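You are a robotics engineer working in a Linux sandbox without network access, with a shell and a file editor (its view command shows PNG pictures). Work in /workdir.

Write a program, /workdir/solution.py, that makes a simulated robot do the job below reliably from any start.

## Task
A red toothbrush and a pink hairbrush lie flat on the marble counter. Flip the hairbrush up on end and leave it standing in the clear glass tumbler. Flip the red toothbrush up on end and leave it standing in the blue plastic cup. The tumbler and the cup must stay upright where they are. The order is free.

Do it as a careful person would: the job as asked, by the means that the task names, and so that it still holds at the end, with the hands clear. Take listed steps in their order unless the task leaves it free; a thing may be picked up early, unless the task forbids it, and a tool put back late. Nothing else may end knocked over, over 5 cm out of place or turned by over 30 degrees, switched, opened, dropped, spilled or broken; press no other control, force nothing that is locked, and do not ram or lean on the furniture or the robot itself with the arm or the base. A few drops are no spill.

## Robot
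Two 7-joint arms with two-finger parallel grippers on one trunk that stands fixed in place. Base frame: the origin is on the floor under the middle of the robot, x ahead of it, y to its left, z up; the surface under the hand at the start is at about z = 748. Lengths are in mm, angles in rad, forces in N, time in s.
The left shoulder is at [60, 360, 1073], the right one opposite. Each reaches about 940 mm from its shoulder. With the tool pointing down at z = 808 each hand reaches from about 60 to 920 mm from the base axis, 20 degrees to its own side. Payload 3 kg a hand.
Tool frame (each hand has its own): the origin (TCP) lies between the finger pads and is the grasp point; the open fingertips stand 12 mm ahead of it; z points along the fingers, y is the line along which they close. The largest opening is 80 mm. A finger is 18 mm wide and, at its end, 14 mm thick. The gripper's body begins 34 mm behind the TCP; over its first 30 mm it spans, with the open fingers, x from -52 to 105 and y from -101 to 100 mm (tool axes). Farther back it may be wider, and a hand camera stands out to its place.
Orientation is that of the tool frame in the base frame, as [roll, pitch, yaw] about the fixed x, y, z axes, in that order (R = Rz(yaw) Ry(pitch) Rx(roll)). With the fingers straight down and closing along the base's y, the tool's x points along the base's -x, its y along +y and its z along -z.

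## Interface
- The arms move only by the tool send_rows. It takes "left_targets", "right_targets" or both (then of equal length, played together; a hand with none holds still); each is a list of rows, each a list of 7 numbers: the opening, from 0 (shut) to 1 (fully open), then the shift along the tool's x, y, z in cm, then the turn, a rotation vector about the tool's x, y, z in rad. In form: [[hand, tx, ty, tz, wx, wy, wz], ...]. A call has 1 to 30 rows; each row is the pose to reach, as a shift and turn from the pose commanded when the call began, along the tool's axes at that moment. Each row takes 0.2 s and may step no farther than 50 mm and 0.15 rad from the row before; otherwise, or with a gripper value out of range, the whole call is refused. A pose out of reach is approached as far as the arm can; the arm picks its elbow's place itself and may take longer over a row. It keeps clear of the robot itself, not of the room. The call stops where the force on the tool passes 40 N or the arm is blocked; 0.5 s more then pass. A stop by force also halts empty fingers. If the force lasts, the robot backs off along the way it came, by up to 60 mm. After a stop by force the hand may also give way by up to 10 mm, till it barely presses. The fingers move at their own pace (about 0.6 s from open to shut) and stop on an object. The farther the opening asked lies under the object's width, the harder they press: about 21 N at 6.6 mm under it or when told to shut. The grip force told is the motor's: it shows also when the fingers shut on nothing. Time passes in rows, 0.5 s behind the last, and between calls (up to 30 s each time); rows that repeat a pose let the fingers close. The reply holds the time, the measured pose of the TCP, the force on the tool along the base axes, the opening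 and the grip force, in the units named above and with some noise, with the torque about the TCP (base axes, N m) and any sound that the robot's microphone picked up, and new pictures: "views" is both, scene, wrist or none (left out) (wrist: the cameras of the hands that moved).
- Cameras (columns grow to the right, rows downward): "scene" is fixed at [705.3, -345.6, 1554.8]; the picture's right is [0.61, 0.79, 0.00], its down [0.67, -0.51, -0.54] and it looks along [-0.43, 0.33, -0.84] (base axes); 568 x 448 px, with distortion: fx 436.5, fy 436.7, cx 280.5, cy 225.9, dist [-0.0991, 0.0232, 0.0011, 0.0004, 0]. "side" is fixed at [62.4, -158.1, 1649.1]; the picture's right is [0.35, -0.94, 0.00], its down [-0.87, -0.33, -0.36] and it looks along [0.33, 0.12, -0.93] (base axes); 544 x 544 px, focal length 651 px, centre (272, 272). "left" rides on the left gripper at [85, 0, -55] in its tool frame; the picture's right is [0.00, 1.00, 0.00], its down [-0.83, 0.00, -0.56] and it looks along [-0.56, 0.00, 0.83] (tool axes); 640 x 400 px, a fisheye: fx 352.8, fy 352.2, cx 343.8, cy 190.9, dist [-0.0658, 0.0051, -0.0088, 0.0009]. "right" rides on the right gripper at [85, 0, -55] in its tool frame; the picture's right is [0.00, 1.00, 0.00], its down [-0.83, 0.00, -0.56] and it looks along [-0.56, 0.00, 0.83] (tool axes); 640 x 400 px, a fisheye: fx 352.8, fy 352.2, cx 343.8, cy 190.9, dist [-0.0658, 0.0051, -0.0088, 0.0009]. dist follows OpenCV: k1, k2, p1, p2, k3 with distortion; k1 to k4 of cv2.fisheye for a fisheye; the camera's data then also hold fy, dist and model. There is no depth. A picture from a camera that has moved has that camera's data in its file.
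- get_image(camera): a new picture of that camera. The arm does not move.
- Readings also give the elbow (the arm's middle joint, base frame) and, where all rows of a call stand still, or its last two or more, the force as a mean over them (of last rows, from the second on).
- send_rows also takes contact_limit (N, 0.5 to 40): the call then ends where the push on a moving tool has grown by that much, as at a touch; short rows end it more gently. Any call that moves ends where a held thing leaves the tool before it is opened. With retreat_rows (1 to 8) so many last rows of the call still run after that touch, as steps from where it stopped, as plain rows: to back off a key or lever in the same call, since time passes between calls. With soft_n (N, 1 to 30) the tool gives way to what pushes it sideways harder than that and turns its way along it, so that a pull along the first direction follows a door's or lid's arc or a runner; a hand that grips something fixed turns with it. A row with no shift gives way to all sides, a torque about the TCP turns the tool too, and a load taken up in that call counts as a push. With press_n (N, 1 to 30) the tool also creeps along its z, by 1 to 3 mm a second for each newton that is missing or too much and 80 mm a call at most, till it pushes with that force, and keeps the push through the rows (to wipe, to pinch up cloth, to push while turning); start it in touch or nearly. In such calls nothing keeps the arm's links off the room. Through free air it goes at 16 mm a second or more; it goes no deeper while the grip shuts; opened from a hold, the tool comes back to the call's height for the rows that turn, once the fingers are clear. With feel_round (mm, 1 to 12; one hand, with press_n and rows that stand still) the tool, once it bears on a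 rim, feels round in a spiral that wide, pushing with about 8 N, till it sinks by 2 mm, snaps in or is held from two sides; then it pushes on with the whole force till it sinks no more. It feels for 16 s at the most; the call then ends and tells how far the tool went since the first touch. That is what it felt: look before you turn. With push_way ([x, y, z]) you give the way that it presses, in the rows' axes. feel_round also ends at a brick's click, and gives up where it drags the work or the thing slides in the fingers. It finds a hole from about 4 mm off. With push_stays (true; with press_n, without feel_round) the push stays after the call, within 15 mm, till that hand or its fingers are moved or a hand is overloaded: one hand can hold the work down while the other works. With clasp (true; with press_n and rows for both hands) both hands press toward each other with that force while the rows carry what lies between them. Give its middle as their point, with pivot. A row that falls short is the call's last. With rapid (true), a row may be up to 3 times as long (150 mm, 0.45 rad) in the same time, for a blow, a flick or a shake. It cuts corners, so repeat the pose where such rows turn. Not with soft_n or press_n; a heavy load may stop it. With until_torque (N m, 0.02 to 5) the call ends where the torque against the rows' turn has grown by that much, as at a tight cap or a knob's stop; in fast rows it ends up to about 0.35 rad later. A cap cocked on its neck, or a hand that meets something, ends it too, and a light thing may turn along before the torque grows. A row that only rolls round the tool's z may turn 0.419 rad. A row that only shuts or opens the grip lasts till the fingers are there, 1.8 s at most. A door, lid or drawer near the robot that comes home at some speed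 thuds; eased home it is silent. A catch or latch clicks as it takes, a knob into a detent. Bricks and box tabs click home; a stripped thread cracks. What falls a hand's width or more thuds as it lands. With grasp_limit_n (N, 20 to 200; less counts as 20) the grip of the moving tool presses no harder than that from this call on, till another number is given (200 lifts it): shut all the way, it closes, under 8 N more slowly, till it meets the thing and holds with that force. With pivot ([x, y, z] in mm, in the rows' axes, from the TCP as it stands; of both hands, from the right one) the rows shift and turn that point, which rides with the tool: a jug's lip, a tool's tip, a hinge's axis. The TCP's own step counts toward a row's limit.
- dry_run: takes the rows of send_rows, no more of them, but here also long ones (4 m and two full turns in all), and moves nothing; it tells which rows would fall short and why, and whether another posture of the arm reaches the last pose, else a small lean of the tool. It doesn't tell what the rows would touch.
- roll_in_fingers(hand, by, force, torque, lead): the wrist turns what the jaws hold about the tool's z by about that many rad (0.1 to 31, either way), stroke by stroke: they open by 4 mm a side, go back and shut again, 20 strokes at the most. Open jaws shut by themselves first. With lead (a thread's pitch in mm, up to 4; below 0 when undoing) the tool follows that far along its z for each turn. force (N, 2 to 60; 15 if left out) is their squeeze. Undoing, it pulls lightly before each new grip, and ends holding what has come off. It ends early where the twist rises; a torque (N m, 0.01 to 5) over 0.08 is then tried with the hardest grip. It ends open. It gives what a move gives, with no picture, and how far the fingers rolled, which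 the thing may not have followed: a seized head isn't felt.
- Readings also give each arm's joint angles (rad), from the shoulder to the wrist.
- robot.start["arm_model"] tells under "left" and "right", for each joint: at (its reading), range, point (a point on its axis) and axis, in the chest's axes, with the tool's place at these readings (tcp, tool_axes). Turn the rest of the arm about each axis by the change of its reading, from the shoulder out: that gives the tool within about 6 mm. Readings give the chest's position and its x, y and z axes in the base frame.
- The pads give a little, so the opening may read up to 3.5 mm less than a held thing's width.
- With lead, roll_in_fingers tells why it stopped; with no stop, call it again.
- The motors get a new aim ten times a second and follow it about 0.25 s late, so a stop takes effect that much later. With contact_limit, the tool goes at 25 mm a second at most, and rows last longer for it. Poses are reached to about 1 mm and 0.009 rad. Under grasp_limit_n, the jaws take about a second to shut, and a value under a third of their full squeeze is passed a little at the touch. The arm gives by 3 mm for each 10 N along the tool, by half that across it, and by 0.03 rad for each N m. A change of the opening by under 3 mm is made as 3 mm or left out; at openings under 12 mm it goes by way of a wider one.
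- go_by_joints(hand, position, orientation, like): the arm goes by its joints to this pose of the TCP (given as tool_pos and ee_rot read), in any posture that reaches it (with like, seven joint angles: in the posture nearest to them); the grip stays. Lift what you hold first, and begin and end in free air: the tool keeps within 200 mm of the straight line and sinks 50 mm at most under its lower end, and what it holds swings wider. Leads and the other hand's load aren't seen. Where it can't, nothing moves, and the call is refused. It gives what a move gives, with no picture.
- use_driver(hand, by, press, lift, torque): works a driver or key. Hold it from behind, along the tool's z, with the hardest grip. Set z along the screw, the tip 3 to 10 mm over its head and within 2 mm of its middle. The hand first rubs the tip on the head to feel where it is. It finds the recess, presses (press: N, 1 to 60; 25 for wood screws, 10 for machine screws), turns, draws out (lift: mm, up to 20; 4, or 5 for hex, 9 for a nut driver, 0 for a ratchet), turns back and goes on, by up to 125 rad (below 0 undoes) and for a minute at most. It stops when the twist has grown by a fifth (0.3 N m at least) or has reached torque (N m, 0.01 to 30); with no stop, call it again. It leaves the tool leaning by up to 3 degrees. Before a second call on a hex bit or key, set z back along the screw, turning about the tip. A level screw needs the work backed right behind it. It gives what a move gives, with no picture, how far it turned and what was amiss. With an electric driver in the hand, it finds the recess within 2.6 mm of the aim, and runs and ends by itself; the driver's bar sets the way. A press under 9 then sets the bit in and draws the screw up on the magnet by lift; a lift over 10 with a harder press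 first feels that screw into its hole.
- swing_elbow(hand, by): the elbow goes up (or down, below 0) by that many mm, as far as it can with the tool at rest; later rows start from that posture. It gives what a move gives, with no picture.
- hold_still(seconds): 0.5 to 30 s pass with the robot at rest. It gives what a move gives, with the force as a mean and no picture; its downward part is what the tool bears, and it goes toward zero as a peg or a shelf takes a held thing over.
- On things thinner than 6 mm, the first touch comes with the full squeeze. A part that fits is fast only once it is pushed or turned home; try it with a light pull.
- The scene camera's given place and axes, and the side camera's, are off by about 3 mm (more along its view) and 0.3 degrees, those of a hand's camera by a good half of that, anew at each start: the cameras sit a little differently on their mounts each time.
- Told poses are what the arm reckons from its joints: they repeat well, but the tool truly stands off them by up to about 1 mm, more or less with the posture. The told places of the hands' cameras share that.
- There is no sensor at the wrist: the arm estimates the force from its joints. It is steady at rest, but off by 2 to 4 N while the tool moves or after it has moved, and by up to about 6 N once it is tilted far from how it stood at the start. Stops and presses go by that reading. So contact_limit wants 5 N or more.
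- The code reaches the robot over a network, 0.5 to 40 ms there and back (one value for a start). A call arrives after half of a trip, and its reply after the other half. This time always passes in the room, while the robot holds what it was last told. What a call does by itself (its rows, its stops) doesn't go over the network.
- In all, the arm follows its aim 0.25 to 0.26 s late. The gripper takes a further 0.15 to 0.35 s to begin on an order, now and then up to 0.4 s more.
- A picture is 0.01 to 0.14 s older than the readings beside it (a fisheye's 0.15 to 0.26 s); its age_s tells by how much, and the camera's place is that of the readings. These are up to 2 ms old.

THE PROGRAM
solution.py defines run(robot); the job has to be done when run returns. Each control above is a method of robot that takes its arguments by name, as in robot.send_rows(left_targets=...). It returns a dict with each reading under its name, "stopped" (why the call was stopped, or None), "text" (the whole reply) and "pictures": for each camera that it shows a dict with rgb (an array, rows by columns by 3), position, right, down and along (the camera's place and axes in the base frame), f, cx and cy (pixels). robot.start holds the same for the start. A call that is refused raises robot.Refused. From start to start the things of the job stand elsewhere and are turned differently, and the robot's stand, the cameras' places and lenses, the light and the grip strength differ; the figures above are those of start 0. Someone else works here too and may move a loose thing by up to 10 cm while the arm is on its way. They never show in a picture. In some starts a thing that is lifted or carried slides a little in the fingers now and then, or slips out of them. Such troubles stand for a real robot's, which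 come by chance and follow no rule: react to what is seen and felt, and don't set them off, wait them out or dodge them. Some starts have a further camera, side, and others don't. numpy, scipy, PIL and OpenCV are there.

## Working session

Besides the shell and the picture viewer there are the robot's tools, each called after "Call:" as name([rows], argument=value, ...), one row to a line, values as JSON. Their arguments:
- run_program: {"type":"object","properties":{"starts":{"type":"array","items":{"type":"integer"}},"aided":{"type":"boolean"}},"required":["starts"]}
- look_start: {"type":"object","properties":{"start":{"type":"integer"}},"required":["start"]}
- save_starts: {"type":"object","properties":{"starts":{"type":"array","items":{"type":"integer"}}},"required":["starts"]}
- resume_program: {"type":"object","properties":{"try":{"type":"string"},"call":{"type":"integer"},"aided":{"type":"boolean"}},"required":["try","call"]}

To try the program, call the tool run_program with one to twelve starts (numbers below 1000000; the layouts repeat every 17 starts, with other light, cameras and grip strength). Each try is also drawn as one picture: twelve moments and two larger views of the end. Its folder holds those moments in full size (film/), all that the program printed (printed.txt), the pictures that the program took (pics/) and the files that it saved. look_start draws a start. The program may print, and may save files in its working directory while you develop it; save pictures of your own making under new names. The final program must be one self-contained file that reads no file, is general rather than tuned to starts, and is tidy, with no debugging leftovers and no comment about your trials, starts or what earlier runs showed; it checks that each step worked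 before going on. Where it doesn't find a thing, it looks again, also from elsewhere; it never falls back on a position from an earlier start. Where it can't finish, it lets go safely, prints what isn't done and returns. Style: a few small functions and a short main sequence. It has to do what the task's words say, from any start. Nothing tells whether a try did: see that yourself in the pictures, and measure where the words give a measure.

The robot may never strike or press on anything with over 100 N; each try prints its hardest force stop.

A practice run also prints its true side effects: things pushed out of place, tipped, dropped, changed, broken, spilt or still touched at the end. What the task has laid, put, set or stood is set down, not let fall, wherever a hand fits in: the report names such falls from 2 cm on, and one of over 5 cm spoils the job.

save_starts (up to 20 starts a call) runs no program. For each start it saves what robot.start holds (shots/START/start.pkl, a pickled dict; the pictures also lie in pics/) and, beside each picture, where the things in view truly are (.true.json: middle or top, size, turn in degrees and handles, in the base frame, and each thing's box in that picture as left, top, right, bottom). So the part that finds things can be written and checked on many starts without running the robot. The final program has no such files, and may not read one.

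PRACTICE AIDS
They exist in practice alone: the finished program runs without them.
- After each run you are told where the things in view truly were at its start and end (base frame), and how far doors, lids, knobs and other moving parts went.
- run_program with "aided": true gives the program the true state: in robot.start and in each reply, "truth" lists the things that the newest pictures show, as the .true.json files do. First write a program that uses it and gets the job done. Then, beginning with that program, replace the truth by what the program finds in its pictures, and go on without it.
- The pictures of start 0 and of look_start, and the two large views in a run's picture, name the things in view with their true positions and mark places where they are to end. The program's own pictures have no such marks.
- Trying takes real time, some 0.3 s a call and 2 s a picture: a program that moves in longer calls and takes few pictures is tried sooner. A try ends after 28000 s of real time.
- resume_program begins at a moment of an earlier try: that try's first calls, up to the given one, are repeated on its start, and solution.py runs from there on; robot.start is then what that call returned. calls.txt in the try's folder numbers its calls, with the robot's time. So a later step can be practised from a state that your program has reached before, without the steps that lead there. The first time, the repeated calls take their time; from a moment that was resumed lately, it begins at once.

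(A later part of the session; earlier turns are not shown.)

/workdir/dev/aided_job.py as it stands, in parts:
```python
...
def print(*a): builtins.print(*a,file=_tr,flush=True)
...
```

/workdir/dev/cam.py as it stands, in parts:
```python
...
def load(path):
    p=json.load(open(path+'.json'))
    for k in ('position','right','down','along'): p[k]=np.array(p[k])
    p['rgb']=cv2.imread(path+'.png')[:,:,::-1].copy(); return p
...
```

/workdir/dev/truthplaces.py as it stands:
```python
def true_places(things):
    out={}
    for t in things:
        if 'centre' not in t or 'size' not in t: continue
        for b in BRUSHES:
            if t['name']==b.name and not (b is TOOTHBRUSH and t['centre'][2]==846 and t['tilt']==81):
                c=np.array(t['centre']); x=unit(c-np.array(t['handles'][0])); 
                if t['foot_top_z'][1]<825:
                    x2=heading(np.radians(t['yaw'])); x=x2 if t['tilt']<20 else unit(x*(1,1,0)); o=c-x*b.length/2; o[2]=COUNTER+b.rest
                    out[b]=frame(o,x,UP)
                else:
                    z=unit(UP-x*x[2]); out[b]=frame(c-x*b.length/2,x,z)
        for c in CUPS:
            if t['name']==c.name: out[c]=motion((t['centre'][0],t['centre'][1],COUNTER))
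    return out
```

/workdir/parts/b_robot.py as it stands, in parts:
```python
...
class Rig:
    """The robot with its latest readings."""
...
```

```bash
cd /workdir && cat dev/colours.py; cat shots/0/pics/000_scene.true.json | head -80; ls shots/0/pics; python -c "
import pickle
s=pickle.load(open('shots/0/start.pkl','rb'))
print(s.keys())
for c,p in s['pictures'].items(): print(c,{k:(v if k!='rgb' else v.shape) for k,v in p.items()})
"
```

```text
import sys,pickle,json,time,glob
sys.path.insert(0,'/workdir/dev')
from cam import project
exec(''.join(open(f'/workdir/{f}').read() for f in ('parts/a_head.py','parts/b_robot.py','dev/truthplaces.py')))
class R: pass
def hidden(p,P,B):
    d=P-p['position']; L=np.linalg.norm(d,axis=1); d=d/L[:,None]; c=B[:,:3]-p['position']; t=d@c.T
    return (((c**2).sum(1)-t**2<B[:,3]**2)&(t>0)&(t<L[:,None])&((c**2).sum(1)>B[:,3]**2)).any(1)
im=np.full((800,1100,3),255,np.uint8); cols=dict(red=(0,0,255),pink=(255,0,255),white=(128,128,128),blue=(255,0,0),cloth=(255,200,0),counter=(0,160,200),pad=(0,0,0))
stats={k:[] for k in cols}; refs=[]; nos=[]
for i in range(57):
    R.start=s=pickle.load(open(f'/workdir/shots/{i}/start.pkl','rb')); rig=Rig(R)
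    if 'side' not in s['pictures']: nos.append(i)
    th=[t for f in glob.glob(f'/workdir/shots/{i}/pics/*.true.json') for t in json.load(open(f))['things']]
    pl=true_places(th); B=np.vstack([rig.body('left'),rig.body('right')])
    for c,p in s['pictures'].items():
        img=np.log(cv2.GaussianBlur(p['rgb'].astype(np.float32),(0,0),0.8)+5); F=np.dstack([img[...,0]-img[...,1],img[...,2]-img[...,1],img[...,1]])
        def samp(P):
            P=np.array(P,float); u,v,ok=project(p,P); ok=ok&(u>1)&(v>1)&(u<F.shape[1]-2)&(v<F.shape[0]-2)&~hidden(p,P,B)
            return F[np.round(v[ok]).astype(int),np.round(u[ok]).astype(int)]
        C=samp([(x,y,748) for x in range(300,700,20) for y in range(-400,400,20)])
        if len(C)<30: continue
        C2=C[C[:,2]>=np.percentile(C[:,2],40)]; ref=np.median(C2,0); refs.append(ref)
        pts=dict(red=carried(pl[TOOTHBRUSH],np.array([(60,0,4.)])),white=carried(pl[TOOTHBRUSH],np.array([(120,0,2.)])),pink=carried(pl[HAIRBRUSH],np.array([(50,0,5.),(115,0,5)])),pad=carried(pl[HAIRBRUSH],np.array([(180,0,15.)])),
           blue=pl[BEAKER][:3,3]+np.array([(0,0,60),(0,0,100)]),cloth=[t['centre'] for t in th if t['name']=='blue cloth'][:1] or [(0,0,1e4)],counter=pl[TUMBLER][:3,3]+np.array([(0,-60,0),(60,0,0)]))
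        for k,P in pts.items():
            if k in('red','white') and c in('scene','side'):
                P=P+np.array([(x,y,0) for x in range(-6,7,2) for y in range(-6,7,2)]); S=samp(P)
                S=S[[np.argmax(S[:,0] if k=='red' else S[:,1])]] if len(S) else S
            else: S=samp(P)
            for f in S-ref:
                stats[k].append(f); cv2.circle(im,(int(450+f[0]*400),int(680-f[1]*400)),3,cols[k],-1 if c in('left','right') else 1)
for v in np.arange(-1,1.6,0.25):
    cv2.line(im,(int(450+v*400),0),(int(450+v*400),800),(220,220,220)); cv2.putText(im,'%.2f'%v,(int(450+v*400),795),0,0.4,(0,0,0))
    cv2.line(im,(0,int(680-v*400)),(1100,int(680-v*400)),(220,220,220)); cv2.putText(im,'%.2f'%v,(0,int(680-v*400)),0,0.4,(0,0,0))
cv2.imwrite('/workdir/pics/a.png',im)
np.set_printoptions(precision=2,suppress=True)
print('no side',nos); print('ref',np.percentile(refs,[0,10,50,90,100],axis=0).T)
for k,v in stats.items(): print(k,np.percentile(v,[5,50,95],axis=0).T.tolist().__repr__() and np.percentile(v,[5,50,95],axis=0).T.ravel())
{"time_s": 0.0, "things": [{"name": "hairbrush", "centre": [401.0, 42.0, 768.0], "size": [234.0, 68.0, 40.0], "yaw": -18.0, "tilt": 3, "foot_top_z": [746.0, 790.0], "handles": [[334.0, 63.0, 757.0]], "box": [312, 194, 368, 285]}, {"name": "tumbler", "top": [442.0, -230.0, 760.0], "size": [49.0, 49.0], "yaw": -19.0}, {"name": "toothbrush", "centre": [323.0, -176.0, 756.0], "size": [190.0, 15.0, 17.0], "yaw": -66.0, "tilt": 0, "foot_top_z": [748.0, 765.0], "handles": [[307.0, -141.0, 752.0]], "box": [204, 231, 256, 306]}, {"name": "beaker", "top": [551.0, -220.0, 752.0], "size": [39.0, 39.0], "yaw": -90.0}, {"name": "tumbler", "centre": [442.0, -230.0, 794.0], "size": [80.0, 78.0, 92.0], "yaw": -19.0, "tilt": 0, "foot_top_z": [748.0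, 840.0], "box": [216, 289, 262, 345]}, {"name": "plastic cup", "centre": [551.0, -220.0, 798.0], "size": [74.0, 72.0, 100.0], "yaw": -90.0, "tilt": 0, "foot_top_z": [748.0, 848.0], "box": [259, 333, 305, 386]}, {"name": "blue cloth", "centre": [609.0, -434.0, 749.0], "corners": [[743.0, -581.0, 749.0], [751.0, -298.0, 749.0], [470.0, -295.0, 749.0], [462.0, -579.0, 749.0]], "top_z": 752.0, "own_corners": [[462.0, -579.0, 749.0], [743.0, -581.0, 749.0], [751.0, -298.0, 749.0], [470.0, -295.0, 749.0]], "lies_open": 1.0, "box": [79, 358, 294, 464]}, {"name": "top vanity drawer", "centre": [498.0, -283.0, 653.0], "handles": [[202.0, -283.0, 667.0]], "moves": "slides", "axis": [-1.0, 0.0, 0.0], "now": 0.0, "shut_open": [0.0, 575.0]}]}000_left.json
000_left.png
000_left.true.json
000_right.json
000_right.png
000_right.true.json
000_scene.json
000_scene.png
000_scene.true.json
000_side.json
000_side.png
000_side.true.json
dict_keys(['stopped', 'text', 'clock', 'left_tool_pos', 'left_ee_rot', 'left_ft_force', 'left_moment', 'left_width', 'left_grip_force', 'left_joint angles', 'left_elbow', 'right_tool_pos', 'right_ee_rot', 'right_ft_force', 'right_moment', 'right_width', 'right_grip_force', 'right_joint angles', 'right_elbow', 'chest position', 'chest axes', 'pictures', 'arm_model'])
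scene {'position': array([ 705.3, -345.6, 1554.8]), 'right': array([0.6094, 0.7929, 0.    ]), 'down': array([ 0.6691, -0.5142, -0.5365]), 'along': array([-0.4254,  0.3269, -0.8439]), 'f': 436.5, 'cx': 280.5, 'cy': 225.9, 'fy': 436.7, 'dist': array([-0.0991,  0.0232,  0.0011,  0.0004,  0.    ]), 'model': 'radial', 'age_s': 0.033, 'rgb': (448, 568, 3)}
right {'position': array([ 307.3, -331.6, 1037.2]), 'right': array([9.e-04, 1.e+00, 2.e-04]), 'down': array([ 8.264e-01, -8.000e-04,  5.631e-01]), 'along': array([ 5.631e-01, -3.000e-04, -8.264e-01]), 'f': 352.8, 'cx': 343.8, 'cy': 190.9, 'fy': 352.2, 'dist': array([-0.0658,  0.0051, -0.0088,  0.0009]), 'model': 'fisheye', 'age_s': 0.239, 'rgb': (400, 640, 3)}
left {'position': array([ 324.6,   32.7, 1114.5]), 'right': array([0.0034, 1.    , 0.0019]), 'down': array([ 0.8247, -0.0038,  0.5656]), 'along': array([ 5.656e-01, -4.000e-04, -8.247e-01]), 'f': 352.8, 'cx': 343.8, 'cy': 190.9, 'fy': 352.2, 'dist': array([-0.0658,  0.0051, -0.0088,  0.0009]), 'model': 'fisheye', 'age_s': 0.189, 'rgb': (400, 640, 3)}
side {'position': array([  62.4, -158.1, 1649.1]), 'right': array([ 0.3497, -0.9368,  0.    ]), 'down': array([-0.8749, -0.3266, -0.3575]), 'along': array([ 0.3349,  0.125 , -0.9339]), 'f': 650.9, 'cx': 272.0, 'cy': 272.0, 'age_s': 0.023, 'rgb': (544, 544, 3)}
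```

View /workdir/start0/pics/000_scene.png

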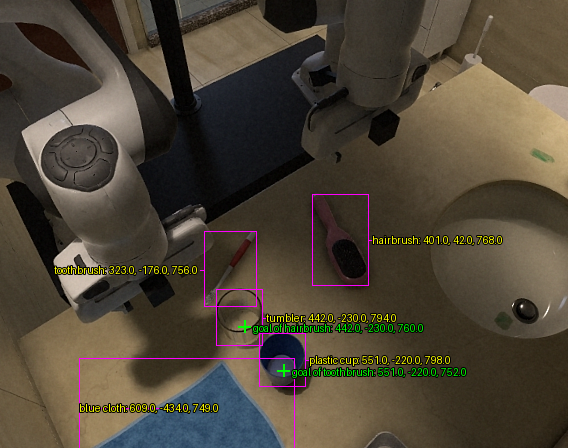

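```bash
cd /workdir && sed -i 's/^    pl=true_places(th); B=/    pl=true_places(th)\n    if len(pl)<4: print("missing",i,[t.name for t in pl]); continue\n    B=/' dev/colours.py && python dev/colours.py
```

```text
missing 21 ['hairbrush', 'toothbrush', 'plastic cup']
missing 28 ['hairbrush', 'toothbrush', 'plastic cup']
missing 39 ['hairbrush', 'toothbrush', 'plastic cup']
missing 43 ['hairbrush', 'toothbrush', 'tumbler']
missing 45 ['hairbrush', 'toothbrush', 'plastic cup']
missing 56 ['hairbrush', 'toothbrush', 'plastic cup']
no side []
ref [[ 0.05  0.09  0.13  0.16  0.2 ]
 [-0.42 -0.37 -0.33 -0.28 -0.2 ]
 [ 3.84  4.21  4.45  4.71  4.83]]
red [ 0.61  0.77  0.94 -0.1   0.09  0.22 -1.96 -1.2  -0.39]
pink [ 0.26  0.35  0.39  0.28  0.36  0.41 -0.9  -0.43  0.14]
white [-0.09 -0.06 -0.02  0.11  0.19  0.26 -0.55  0.14  0.83]
blue [-0.69 -0.39 -0.13  0.46  0.82  1.09 -2.66 -1.6  -0.34]
cloth [-0.56 -0.52 -0.48  0.49  0.56  0.6  -0.16  0.07  0.46]
counter [-0.03  0.01  0.04 -0.12 -0.02  0.08 -0.77 -0.29  0.11]
pad [-0.08 -0.03  0.04  0.11  0.21  0.28 -2.04 -1.45 -0.82]
```

View /workdir/pics/a.png

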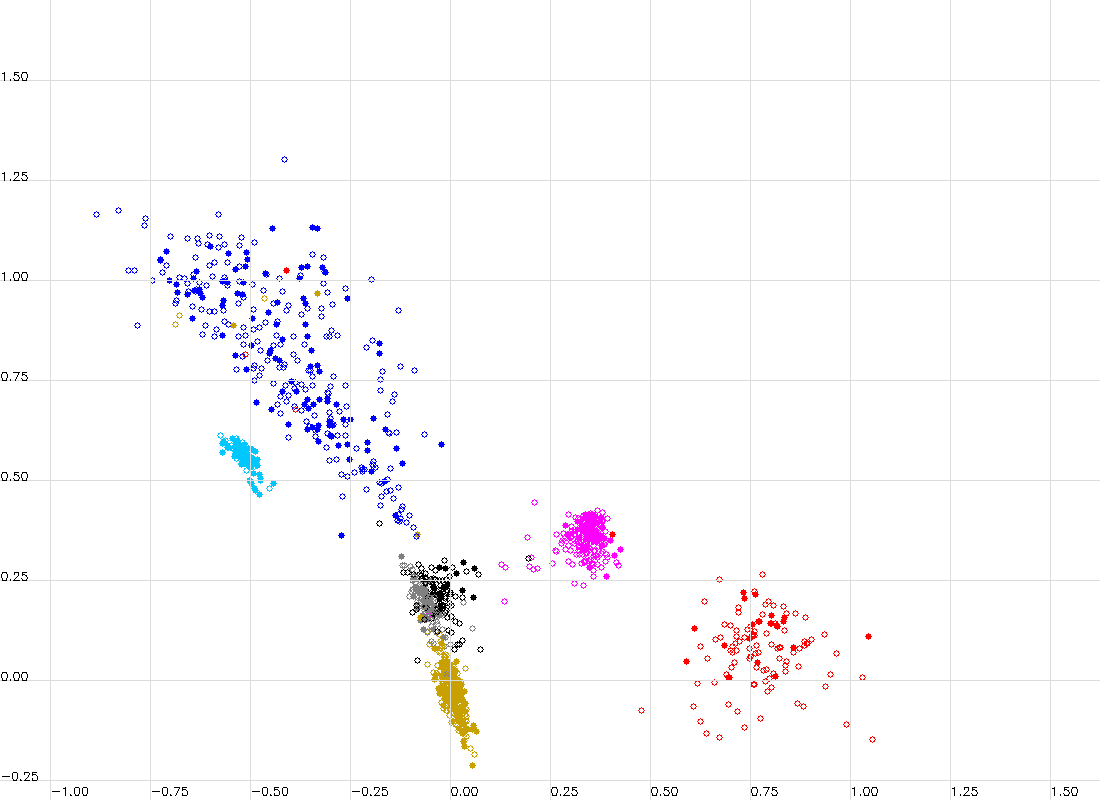

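```bash
cd /workdir && cat > dev/sheet.py <<'E'
import numpy as np, cv2
def sheet(ims,cols,path='/workdir/pics/a.png',size=(480,300),gain=1.0):
    out=[]
    for im in ims:
        tag=''
        if isinstance(im,tuple): im,tag=im
        s=min(size[0]/im.shape[1],size[1]/im.shape[0]); t=np.zeros((size[1],size[0],3),np.uint8)
        r=cv2.resize(np.clip(im.astype(np.float32)*gain,0,255).astype(np.uint8),None,fx=s,fy=s,interpolation=cv2.INTER_AREA if s<1 else cv2.INTER_CUBIC)[:size[1],:size[0]]
        t[:r.shape[0],:r.shape[1]]=r if r.ndim==3 else r[...,None]
        cv2.putText(t,str(tag),(3,14),0,0.5,(255,255,0)); out.append(t)
    while len(out)%cols: out.append(np.zeros_like(out[0]))
    cv2.imwrite(path,np.vstack([np.hstack(out[i:i+cols]) for i in range(0,len(out),cols)])[:,:,::-1])
E
python - <<'E'
import pickle,sys
sys.path.insert(0,'dev')
from sheet import sheet
L=pickle.load(open('runs/004_start13/log.pkl','rb'))
print([(i,e['tag'],e['cam']) for i,e in enumerate(L)])
sel=[e for e in L if e['cam'] in('left','right') and e['tag'] in('park','above','low','shut','hover','exit','end')]
print(len(sel))
sheet([(e['pic']['rgb'],e['tag']+' '+e['cam']) for e in sel[-20:]],4,gain=1.5,size=(400,250))
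E
```

```text
[(0, 'park', 'left'), (1, 'park', 'right'), (2, 'park', 'scene'), (3, 'park', 'side'), (4, 'above', 'right'), (5, 'low', 'right'), (6, 'shut', 'right'), (7, 'lifted', 'right'), (8, 'lifted', 'left'), (9, 'lifted', 'scene'), (10, 'hover', 'right'), (11, 'hover', 'left'), (12, 'hover', 'scene'), (13, 'hover', 'side'), (14, 'park', 'left'), (15, 'park', 'right'), (16, 'park', 'scene'), (17, 'park', 'side'), (18, 'above', 'right'), (19, 'park', 'left'), (20, 'park', 'right'), (21, 'park', 'scene'), (22, 'park', 'side'), (23, 'above', 'right'), (24, 'low', 'right'), (25, 'shut', 'right'), (26, 'lifted', 'right'), (27, 'lifted', 'left'), (28, 'lifted', 'scene')]
15
```

View /workdir/pics/a.png

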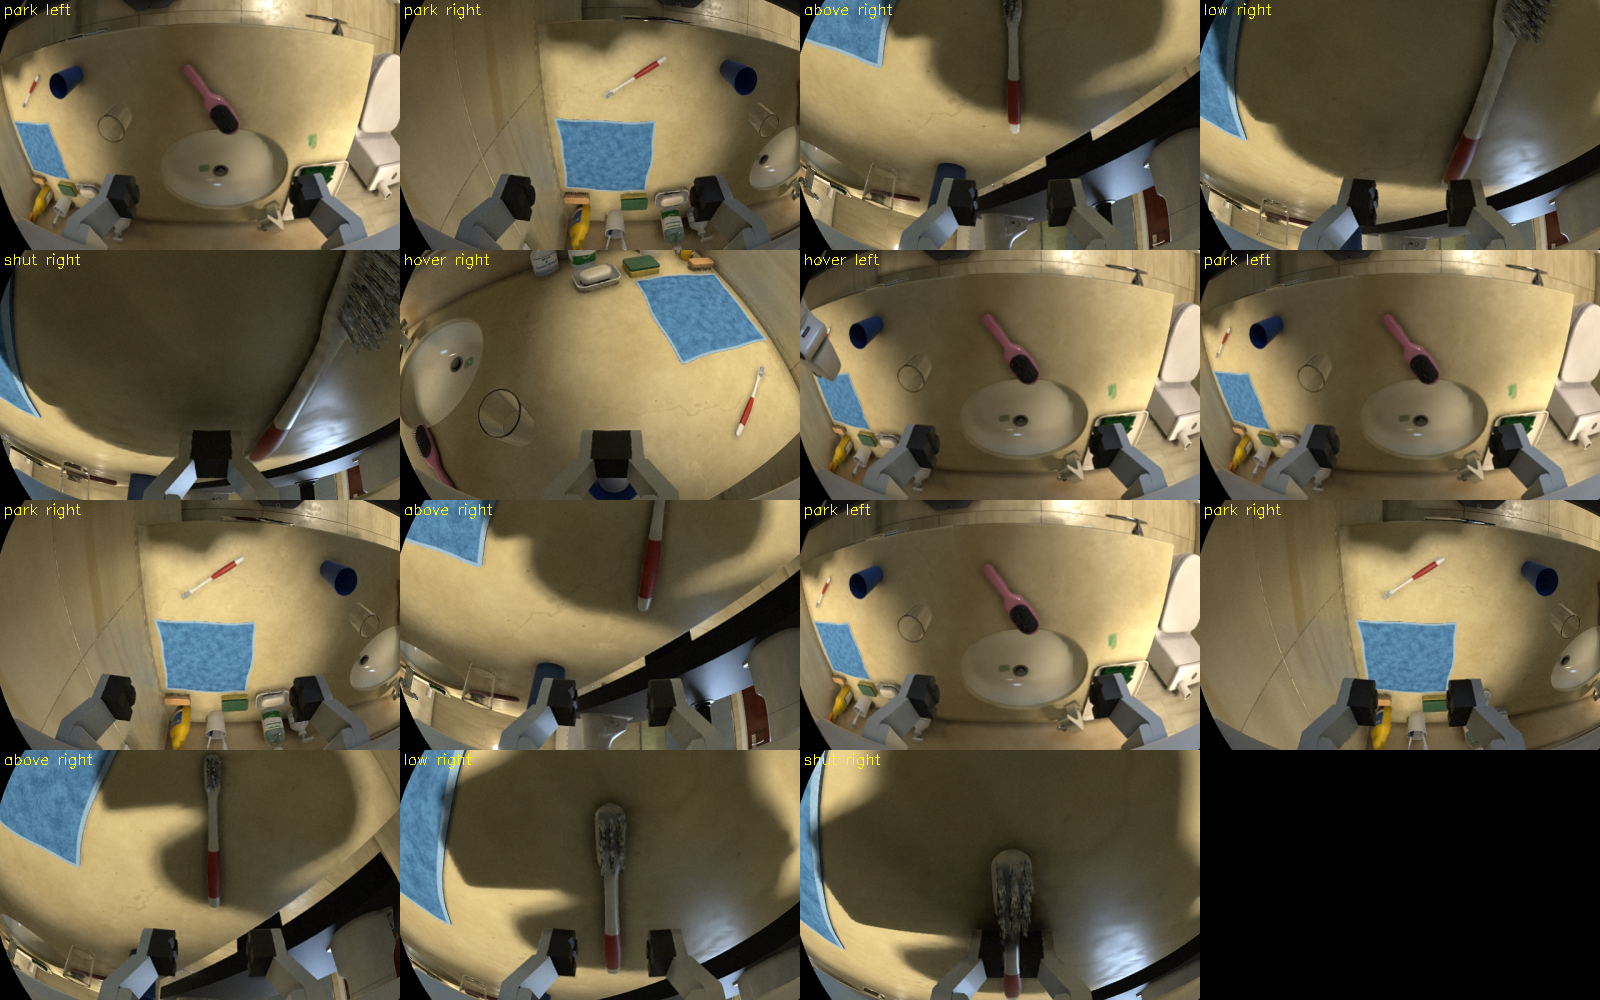

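```bash
cd /workdir && cat > parts/c_sight.py <<'E'


# ---------------------------------------------------------------- seeing

def ramp(value, low, high):
    return np.clip((value - low) / (high - low), 0, 1)


def colour_maps(rgb):
    """How much each pixel looks like each colour of the things, judged against the beige counter."""
    logs = np.log(cv2.GaussianBlur(rgb.astype(np.float32), (0, 0), 0.8) + 5)
    red, blue, light = logs[..., 0] - logs[..., 1], logs[..., 2] - logs[..., 1], logs[..., 1]
    beige = (np.abs(red - 0.13) < 0.15) & (np.abs(blue + 0.33) < 0.17) & (light > 3.4)
    red, blue, light = (part - (np.median(part[beige]) if beige.any() else usual)
                        for part, usual in ((red, 0.13), (blue, -0.33), (light, 4.4)))
    groove = cv2.morphologyEx(light, cv2.MORPH_BLACKHAT, np.ones((7, 7)))
    least = np.minimum.reduce
    maps = {"red": least([ramp(red, 0.12, 0.42), ramp(red - blue, 0.15, 0.35)]),
            "pink": least([ramp(red, 0.07, 0.25), ramp(blue, 0.05, 0.23), ramp(red - blue, 0.4, 0.2)]),
            "blue": least([ramp(blue - red, 0.25, 0.55), ramp(red + blue, 0.08, 0.2), ramp(light, -0.1, -0.4)]),
            "white": least([ramp(blue, 0.03, 0.13), ramp(blue, 0.45, 0.33), ramp(red, 0.12, 0.04)]),
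            "black": least([ramp(light, -0.6, -1.1), ramp(blue, 0.0, 0.1), ramp(blue, 0.5, 0.4)]),
            "line": ramp(groove, 0.04, 0.25)}
    return {name: share.astype(np.float32) for name, share in maps.items()}
E
cat > dev/load.py <<'E'
import sys,pickle,json,time,glob,os
sys.path.insert(0,'/workdir/dev')
from sheet import sheet
exec(''.join(open(f).read() for f in sorted(glob.glob('/workdir/parts/*.py'))+['/workdir/dev/truthplaces.py']))
np.set_printoptions(precision=2,suppress=True,linewidth=200)
class R: pass
def shot(i):
    R.start=pickle.load(open(f'/workdir/shots/{i}/start.pkl','rb')); rig=Rig(R)
    return rig,true_places([t for f in glob.glob(f'/workdir/shots/{i}/pics/*.true.json') for t in json.load(open(f))['things']])
def paint(m):
    im=np.zeros(m['red'].shape+(3,),np.float32)
    for k,c in dict(white=(170,170,170),black=(0,110,0),line=(90,90,0),red=(255,0,0),pink=(255,80,255),blue=(0,60,255)).items():
        im=im*(1-m[k][...,None])+m[k][...,None]*np.array(c)
    return im
E
python - <<'E'
exec(open('dev/load.py').read())
L=pickle.load(open('runs/004_start13/log.pkl','rb')); M=pickle.load(open('runs/005_start0/log.pkl','rb'))
print([(i,e['tag'],e['cam']) for i,e in enumerate(M)])
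sel=[L[i] for i in (0,2,5,24,25)]+[e for e in M if e['tag'] in('exit','open')][:3]
ims=[]
for e in sel: ims+=[(e['pic']['rgb']*1.5,e['tag']+' '+e['cam']),paint(colour_maps(e['pic']['rgb']))]
sheet(ims,4,size=(440,280))
E
```

```text
[(0, 'park', 'left'), (1, 'park', 'right'), (2, 'park', 'scene'), (3, 'park', 'side'), (4, 'above', 'left'), (5, 'low', 'left'), (6, 'shut', 'left'), (7, 'shift', 'left'), (8, 'shift', 'left'), (9, 'shift', 'left'), (10, 'above', 'left'), (11, 'park', 'left'), (12, 'park', 'right'), (13, 'park', 'scene'), (14, 'park', 'side'), (15, 'above', 'left'), (16, 'low', 'left'), (17, 'shut', 'left'), (18, 'lifted', 'left'), (19, 'lifted', 'right'), (20, 'lifted', 'scene'), (21, 'hover', 'left'), (22, 'hover', 'right'), (23, 'hover', 'scene'), (24, 'hover', 'side'), (25, 'entry', 'right'), (26, 'entry', 'right'), (27, 'entry', 'right'), (28, 'entry', 'right'), (29, 'open', 'left'), (30, 'open', 'right'), (31, 'exit', 'left')]
```

View /workdir/pics/a.png

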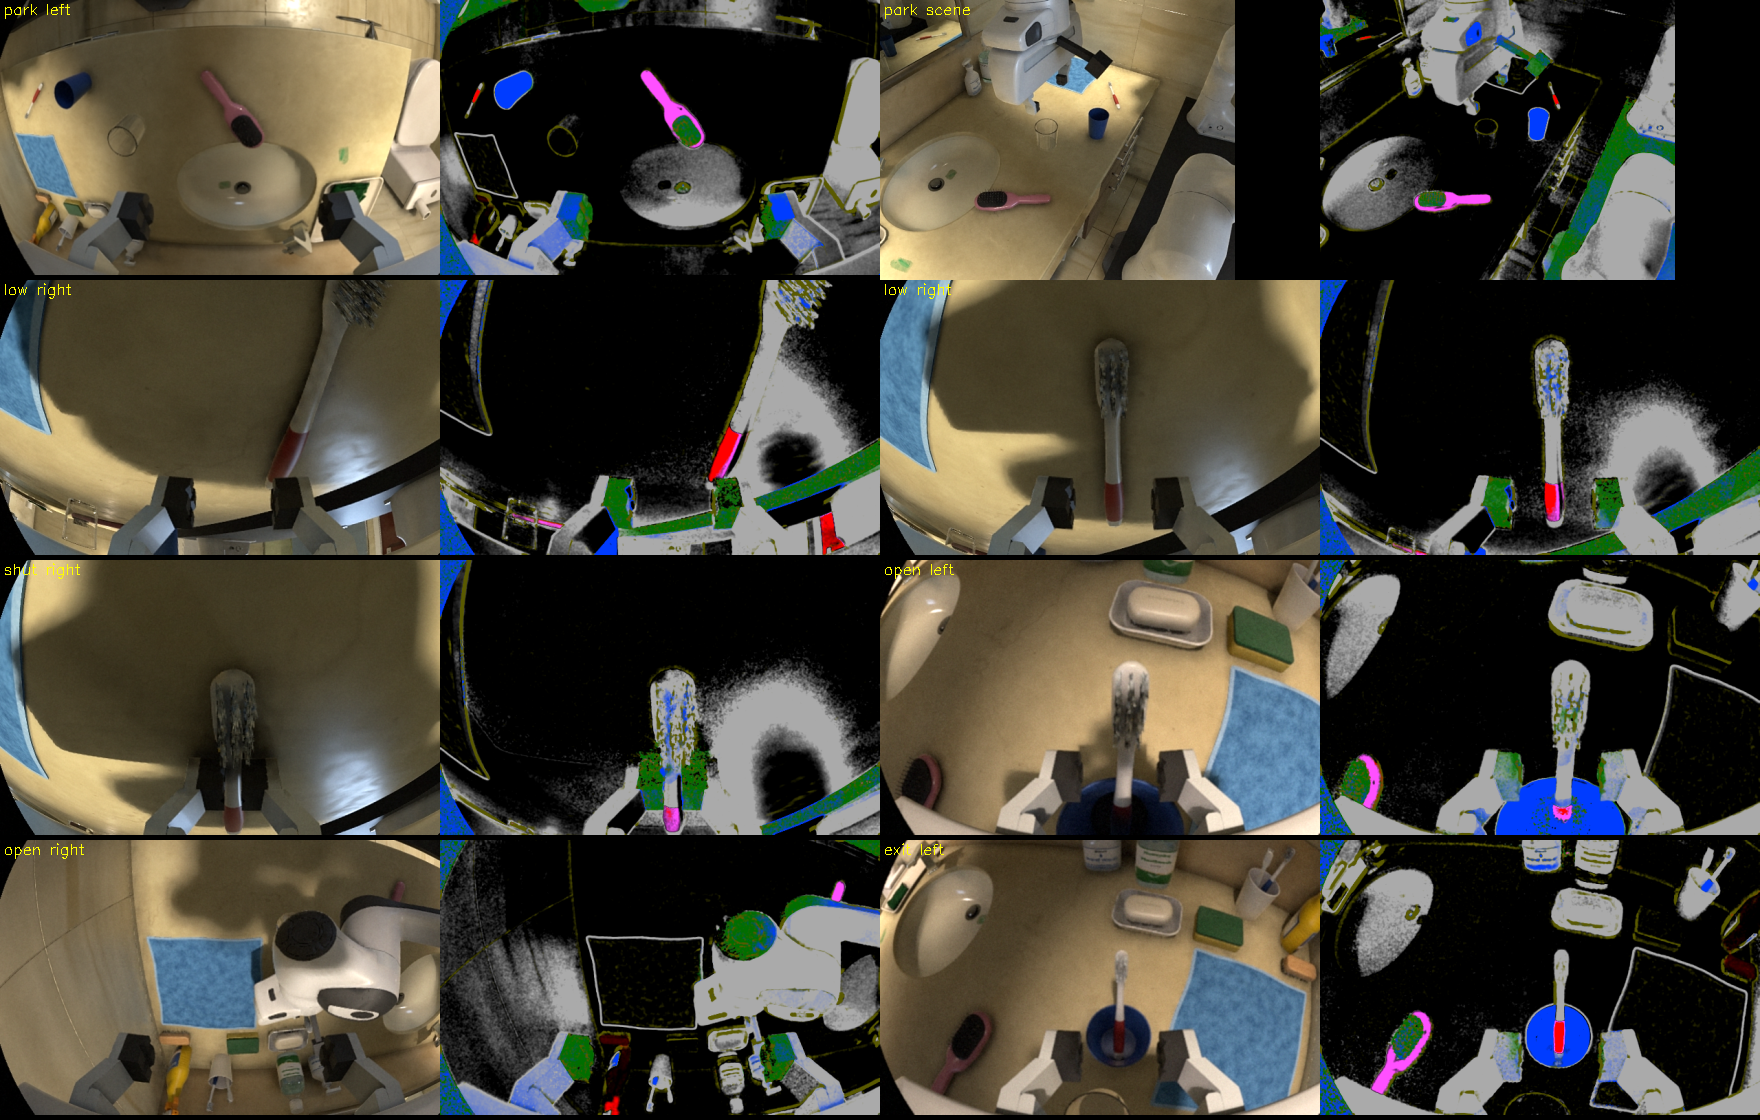

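```bash
cd /workdir && python - <<'E'
import json,glob
for i in range(17):
    th=[t for k in (i,i+17,i+34) for f in glob.glob(f'shots/{k}/pics/*.true.json') for t in json.load(open(f))['things']]
    cl=[t for t in th if t['name']=='blue cloth']; dr=[t for t in th if t['name']=='top vanity drawer']
    tb=[t for t in th if t['name']=='toothbrush' and t['tilt']<20][0]
    print(i,cl and cl[0]['own_corners'],dr and dr[0]['handles'],tb['centre'],tb['yaw'])
E
```

```text
0 [[462.0, -579.0, 749.0], [743.0, -581.0, 749.0], [751.0, -298.0, 749.0], [470.0, -295.0, 749.0]] [[202.0, -283.0, 667.0]] [323.0, -176.0, 756.0] -66.0
1 [[462.0, -579.0, 749.0], [743.0, -581.0, 749.0], [751.0, -298.0, 749.0], [469.0, -295.0, 749.0]] [[202.0, -283.0, 667.0]] [266.0, 88.0, 756.0] -97.0
2 [[462.0, -529.0, 749.0], [743.0, -531.0, 749.0], [751.0, -248.0, 749.0], [469.0, -245.0, 749.0]] [[202.0, -233.0, 667.0]] [309.0, 1.0, 756.0] -174.0
3 [[512.0, -529.0, 749.0], [793.0, -531.0, 749.0], [801.0, -248.0, 749.0], [520.0, -245.0, 749.0]] [[252.0, -233.0, 667.0]] [384.0, -161.0, 756.0] 26.0
4 [[462.0, -529.0, 749.0], [743.0, -531.0, 749.0], [751.0, -248.0, 749.0], [469.0, -245.0, 749.0]] [[202.0, -233.0, 667.0]] [334.0, -291.0, 756.0] 165.0
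5 [[462.0, -579.0, 749.0], [743.0, -581.0, 749.0], [751.0, -298.0, 749.0], [469.0, -295.0, 749.0]] [[202.0, -283.0, 667.0]] [358.0, -212.0, 756.0] -63.0
6 [[462.0, -529.0, 749.0], [743.0, -531.0, 749.0], [751.0, -248.0, 749.0], [470.0, -245.0, 749.0]] [[202.0, -233.0, 667.0]] [396.0, -167.0, 756.0] -100.0
7 [[512.0, -529.0, 749.0], [793.0, -531.0, 749.0], [801.0, -248.0, 749.0], [520.0, -245.0, 749.0]] [[252.0, -233.0, 667.0]] [304.0, -292.0, 756.0] -76.0
8 [] [[202.0, -233.0, 667.0]] [240.0, -190.0, 756.0] -87.0
9 [[462.0, -529.0, 749.0], [743.0, -531.0, 749.0], [751.0, -248.0, 749.0], [470.0, -245.0, 749.0]] [[202.0, -233.0, 667.0]] [294.0, -202.0, 756.0] -11.0
10 [[562.0, -629.0, 749.0], [843.0, -631.0, 749.0], [851.0, -348.0, 749.0], [569.0, -345.0, 749.0]] [[302.0, -333.0, 667.0]] [378.0, -313.0, 756.0] -127.0
11 [[462.0, -529.0, 749.0], [743.0, -531.0, 749.0], [751.0, -248.0, 749.0], [469.0, -245.0, 749.0]] [[202.0, -233.0, 667.0]] [353.0, -69.0, 756.0] -26.0
12 [[512.0, -529.0, 749.0], [793.0, -531.0, 749.0], [801.0, -248.0, 749.0], [520.0, -245.0, 749.0]] [[252.0, -233.0, 667.0]] [404.0, -307.0, 756.0] -104.0
13 [[562.0, -529.0, 749.0], [843.0, -531.0, 749.0], [851.0, -248.0, 749.0], [569.0, -245.0, 749.0]] [[302.0, -233.0, 667.0]] [445.0, -309.0, 756.0] -55.0
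14 [] [[452.0, -283.0, 667.0]] [525.0, -64.0, 756.0] 13.0
15 [[712.0, -679.0, 749.0], [993.0, -681.0, 749.0], [1001.0, -398.0, 749.0], [719.0, -395.0, 749.0]] [[452.0, -383.0, 667.0]] [583.0, -193.0, 756.0] 34.0
16 [[662.0, -529.0, 749.0], [943.0, -531.0, 749.0], [951.0, -248.0, 749.0], [670.0, -245.0, 749.0]] [[402.0, -233.0, 667.0]] [472.0, -399.0, 756.0] -58.0
```

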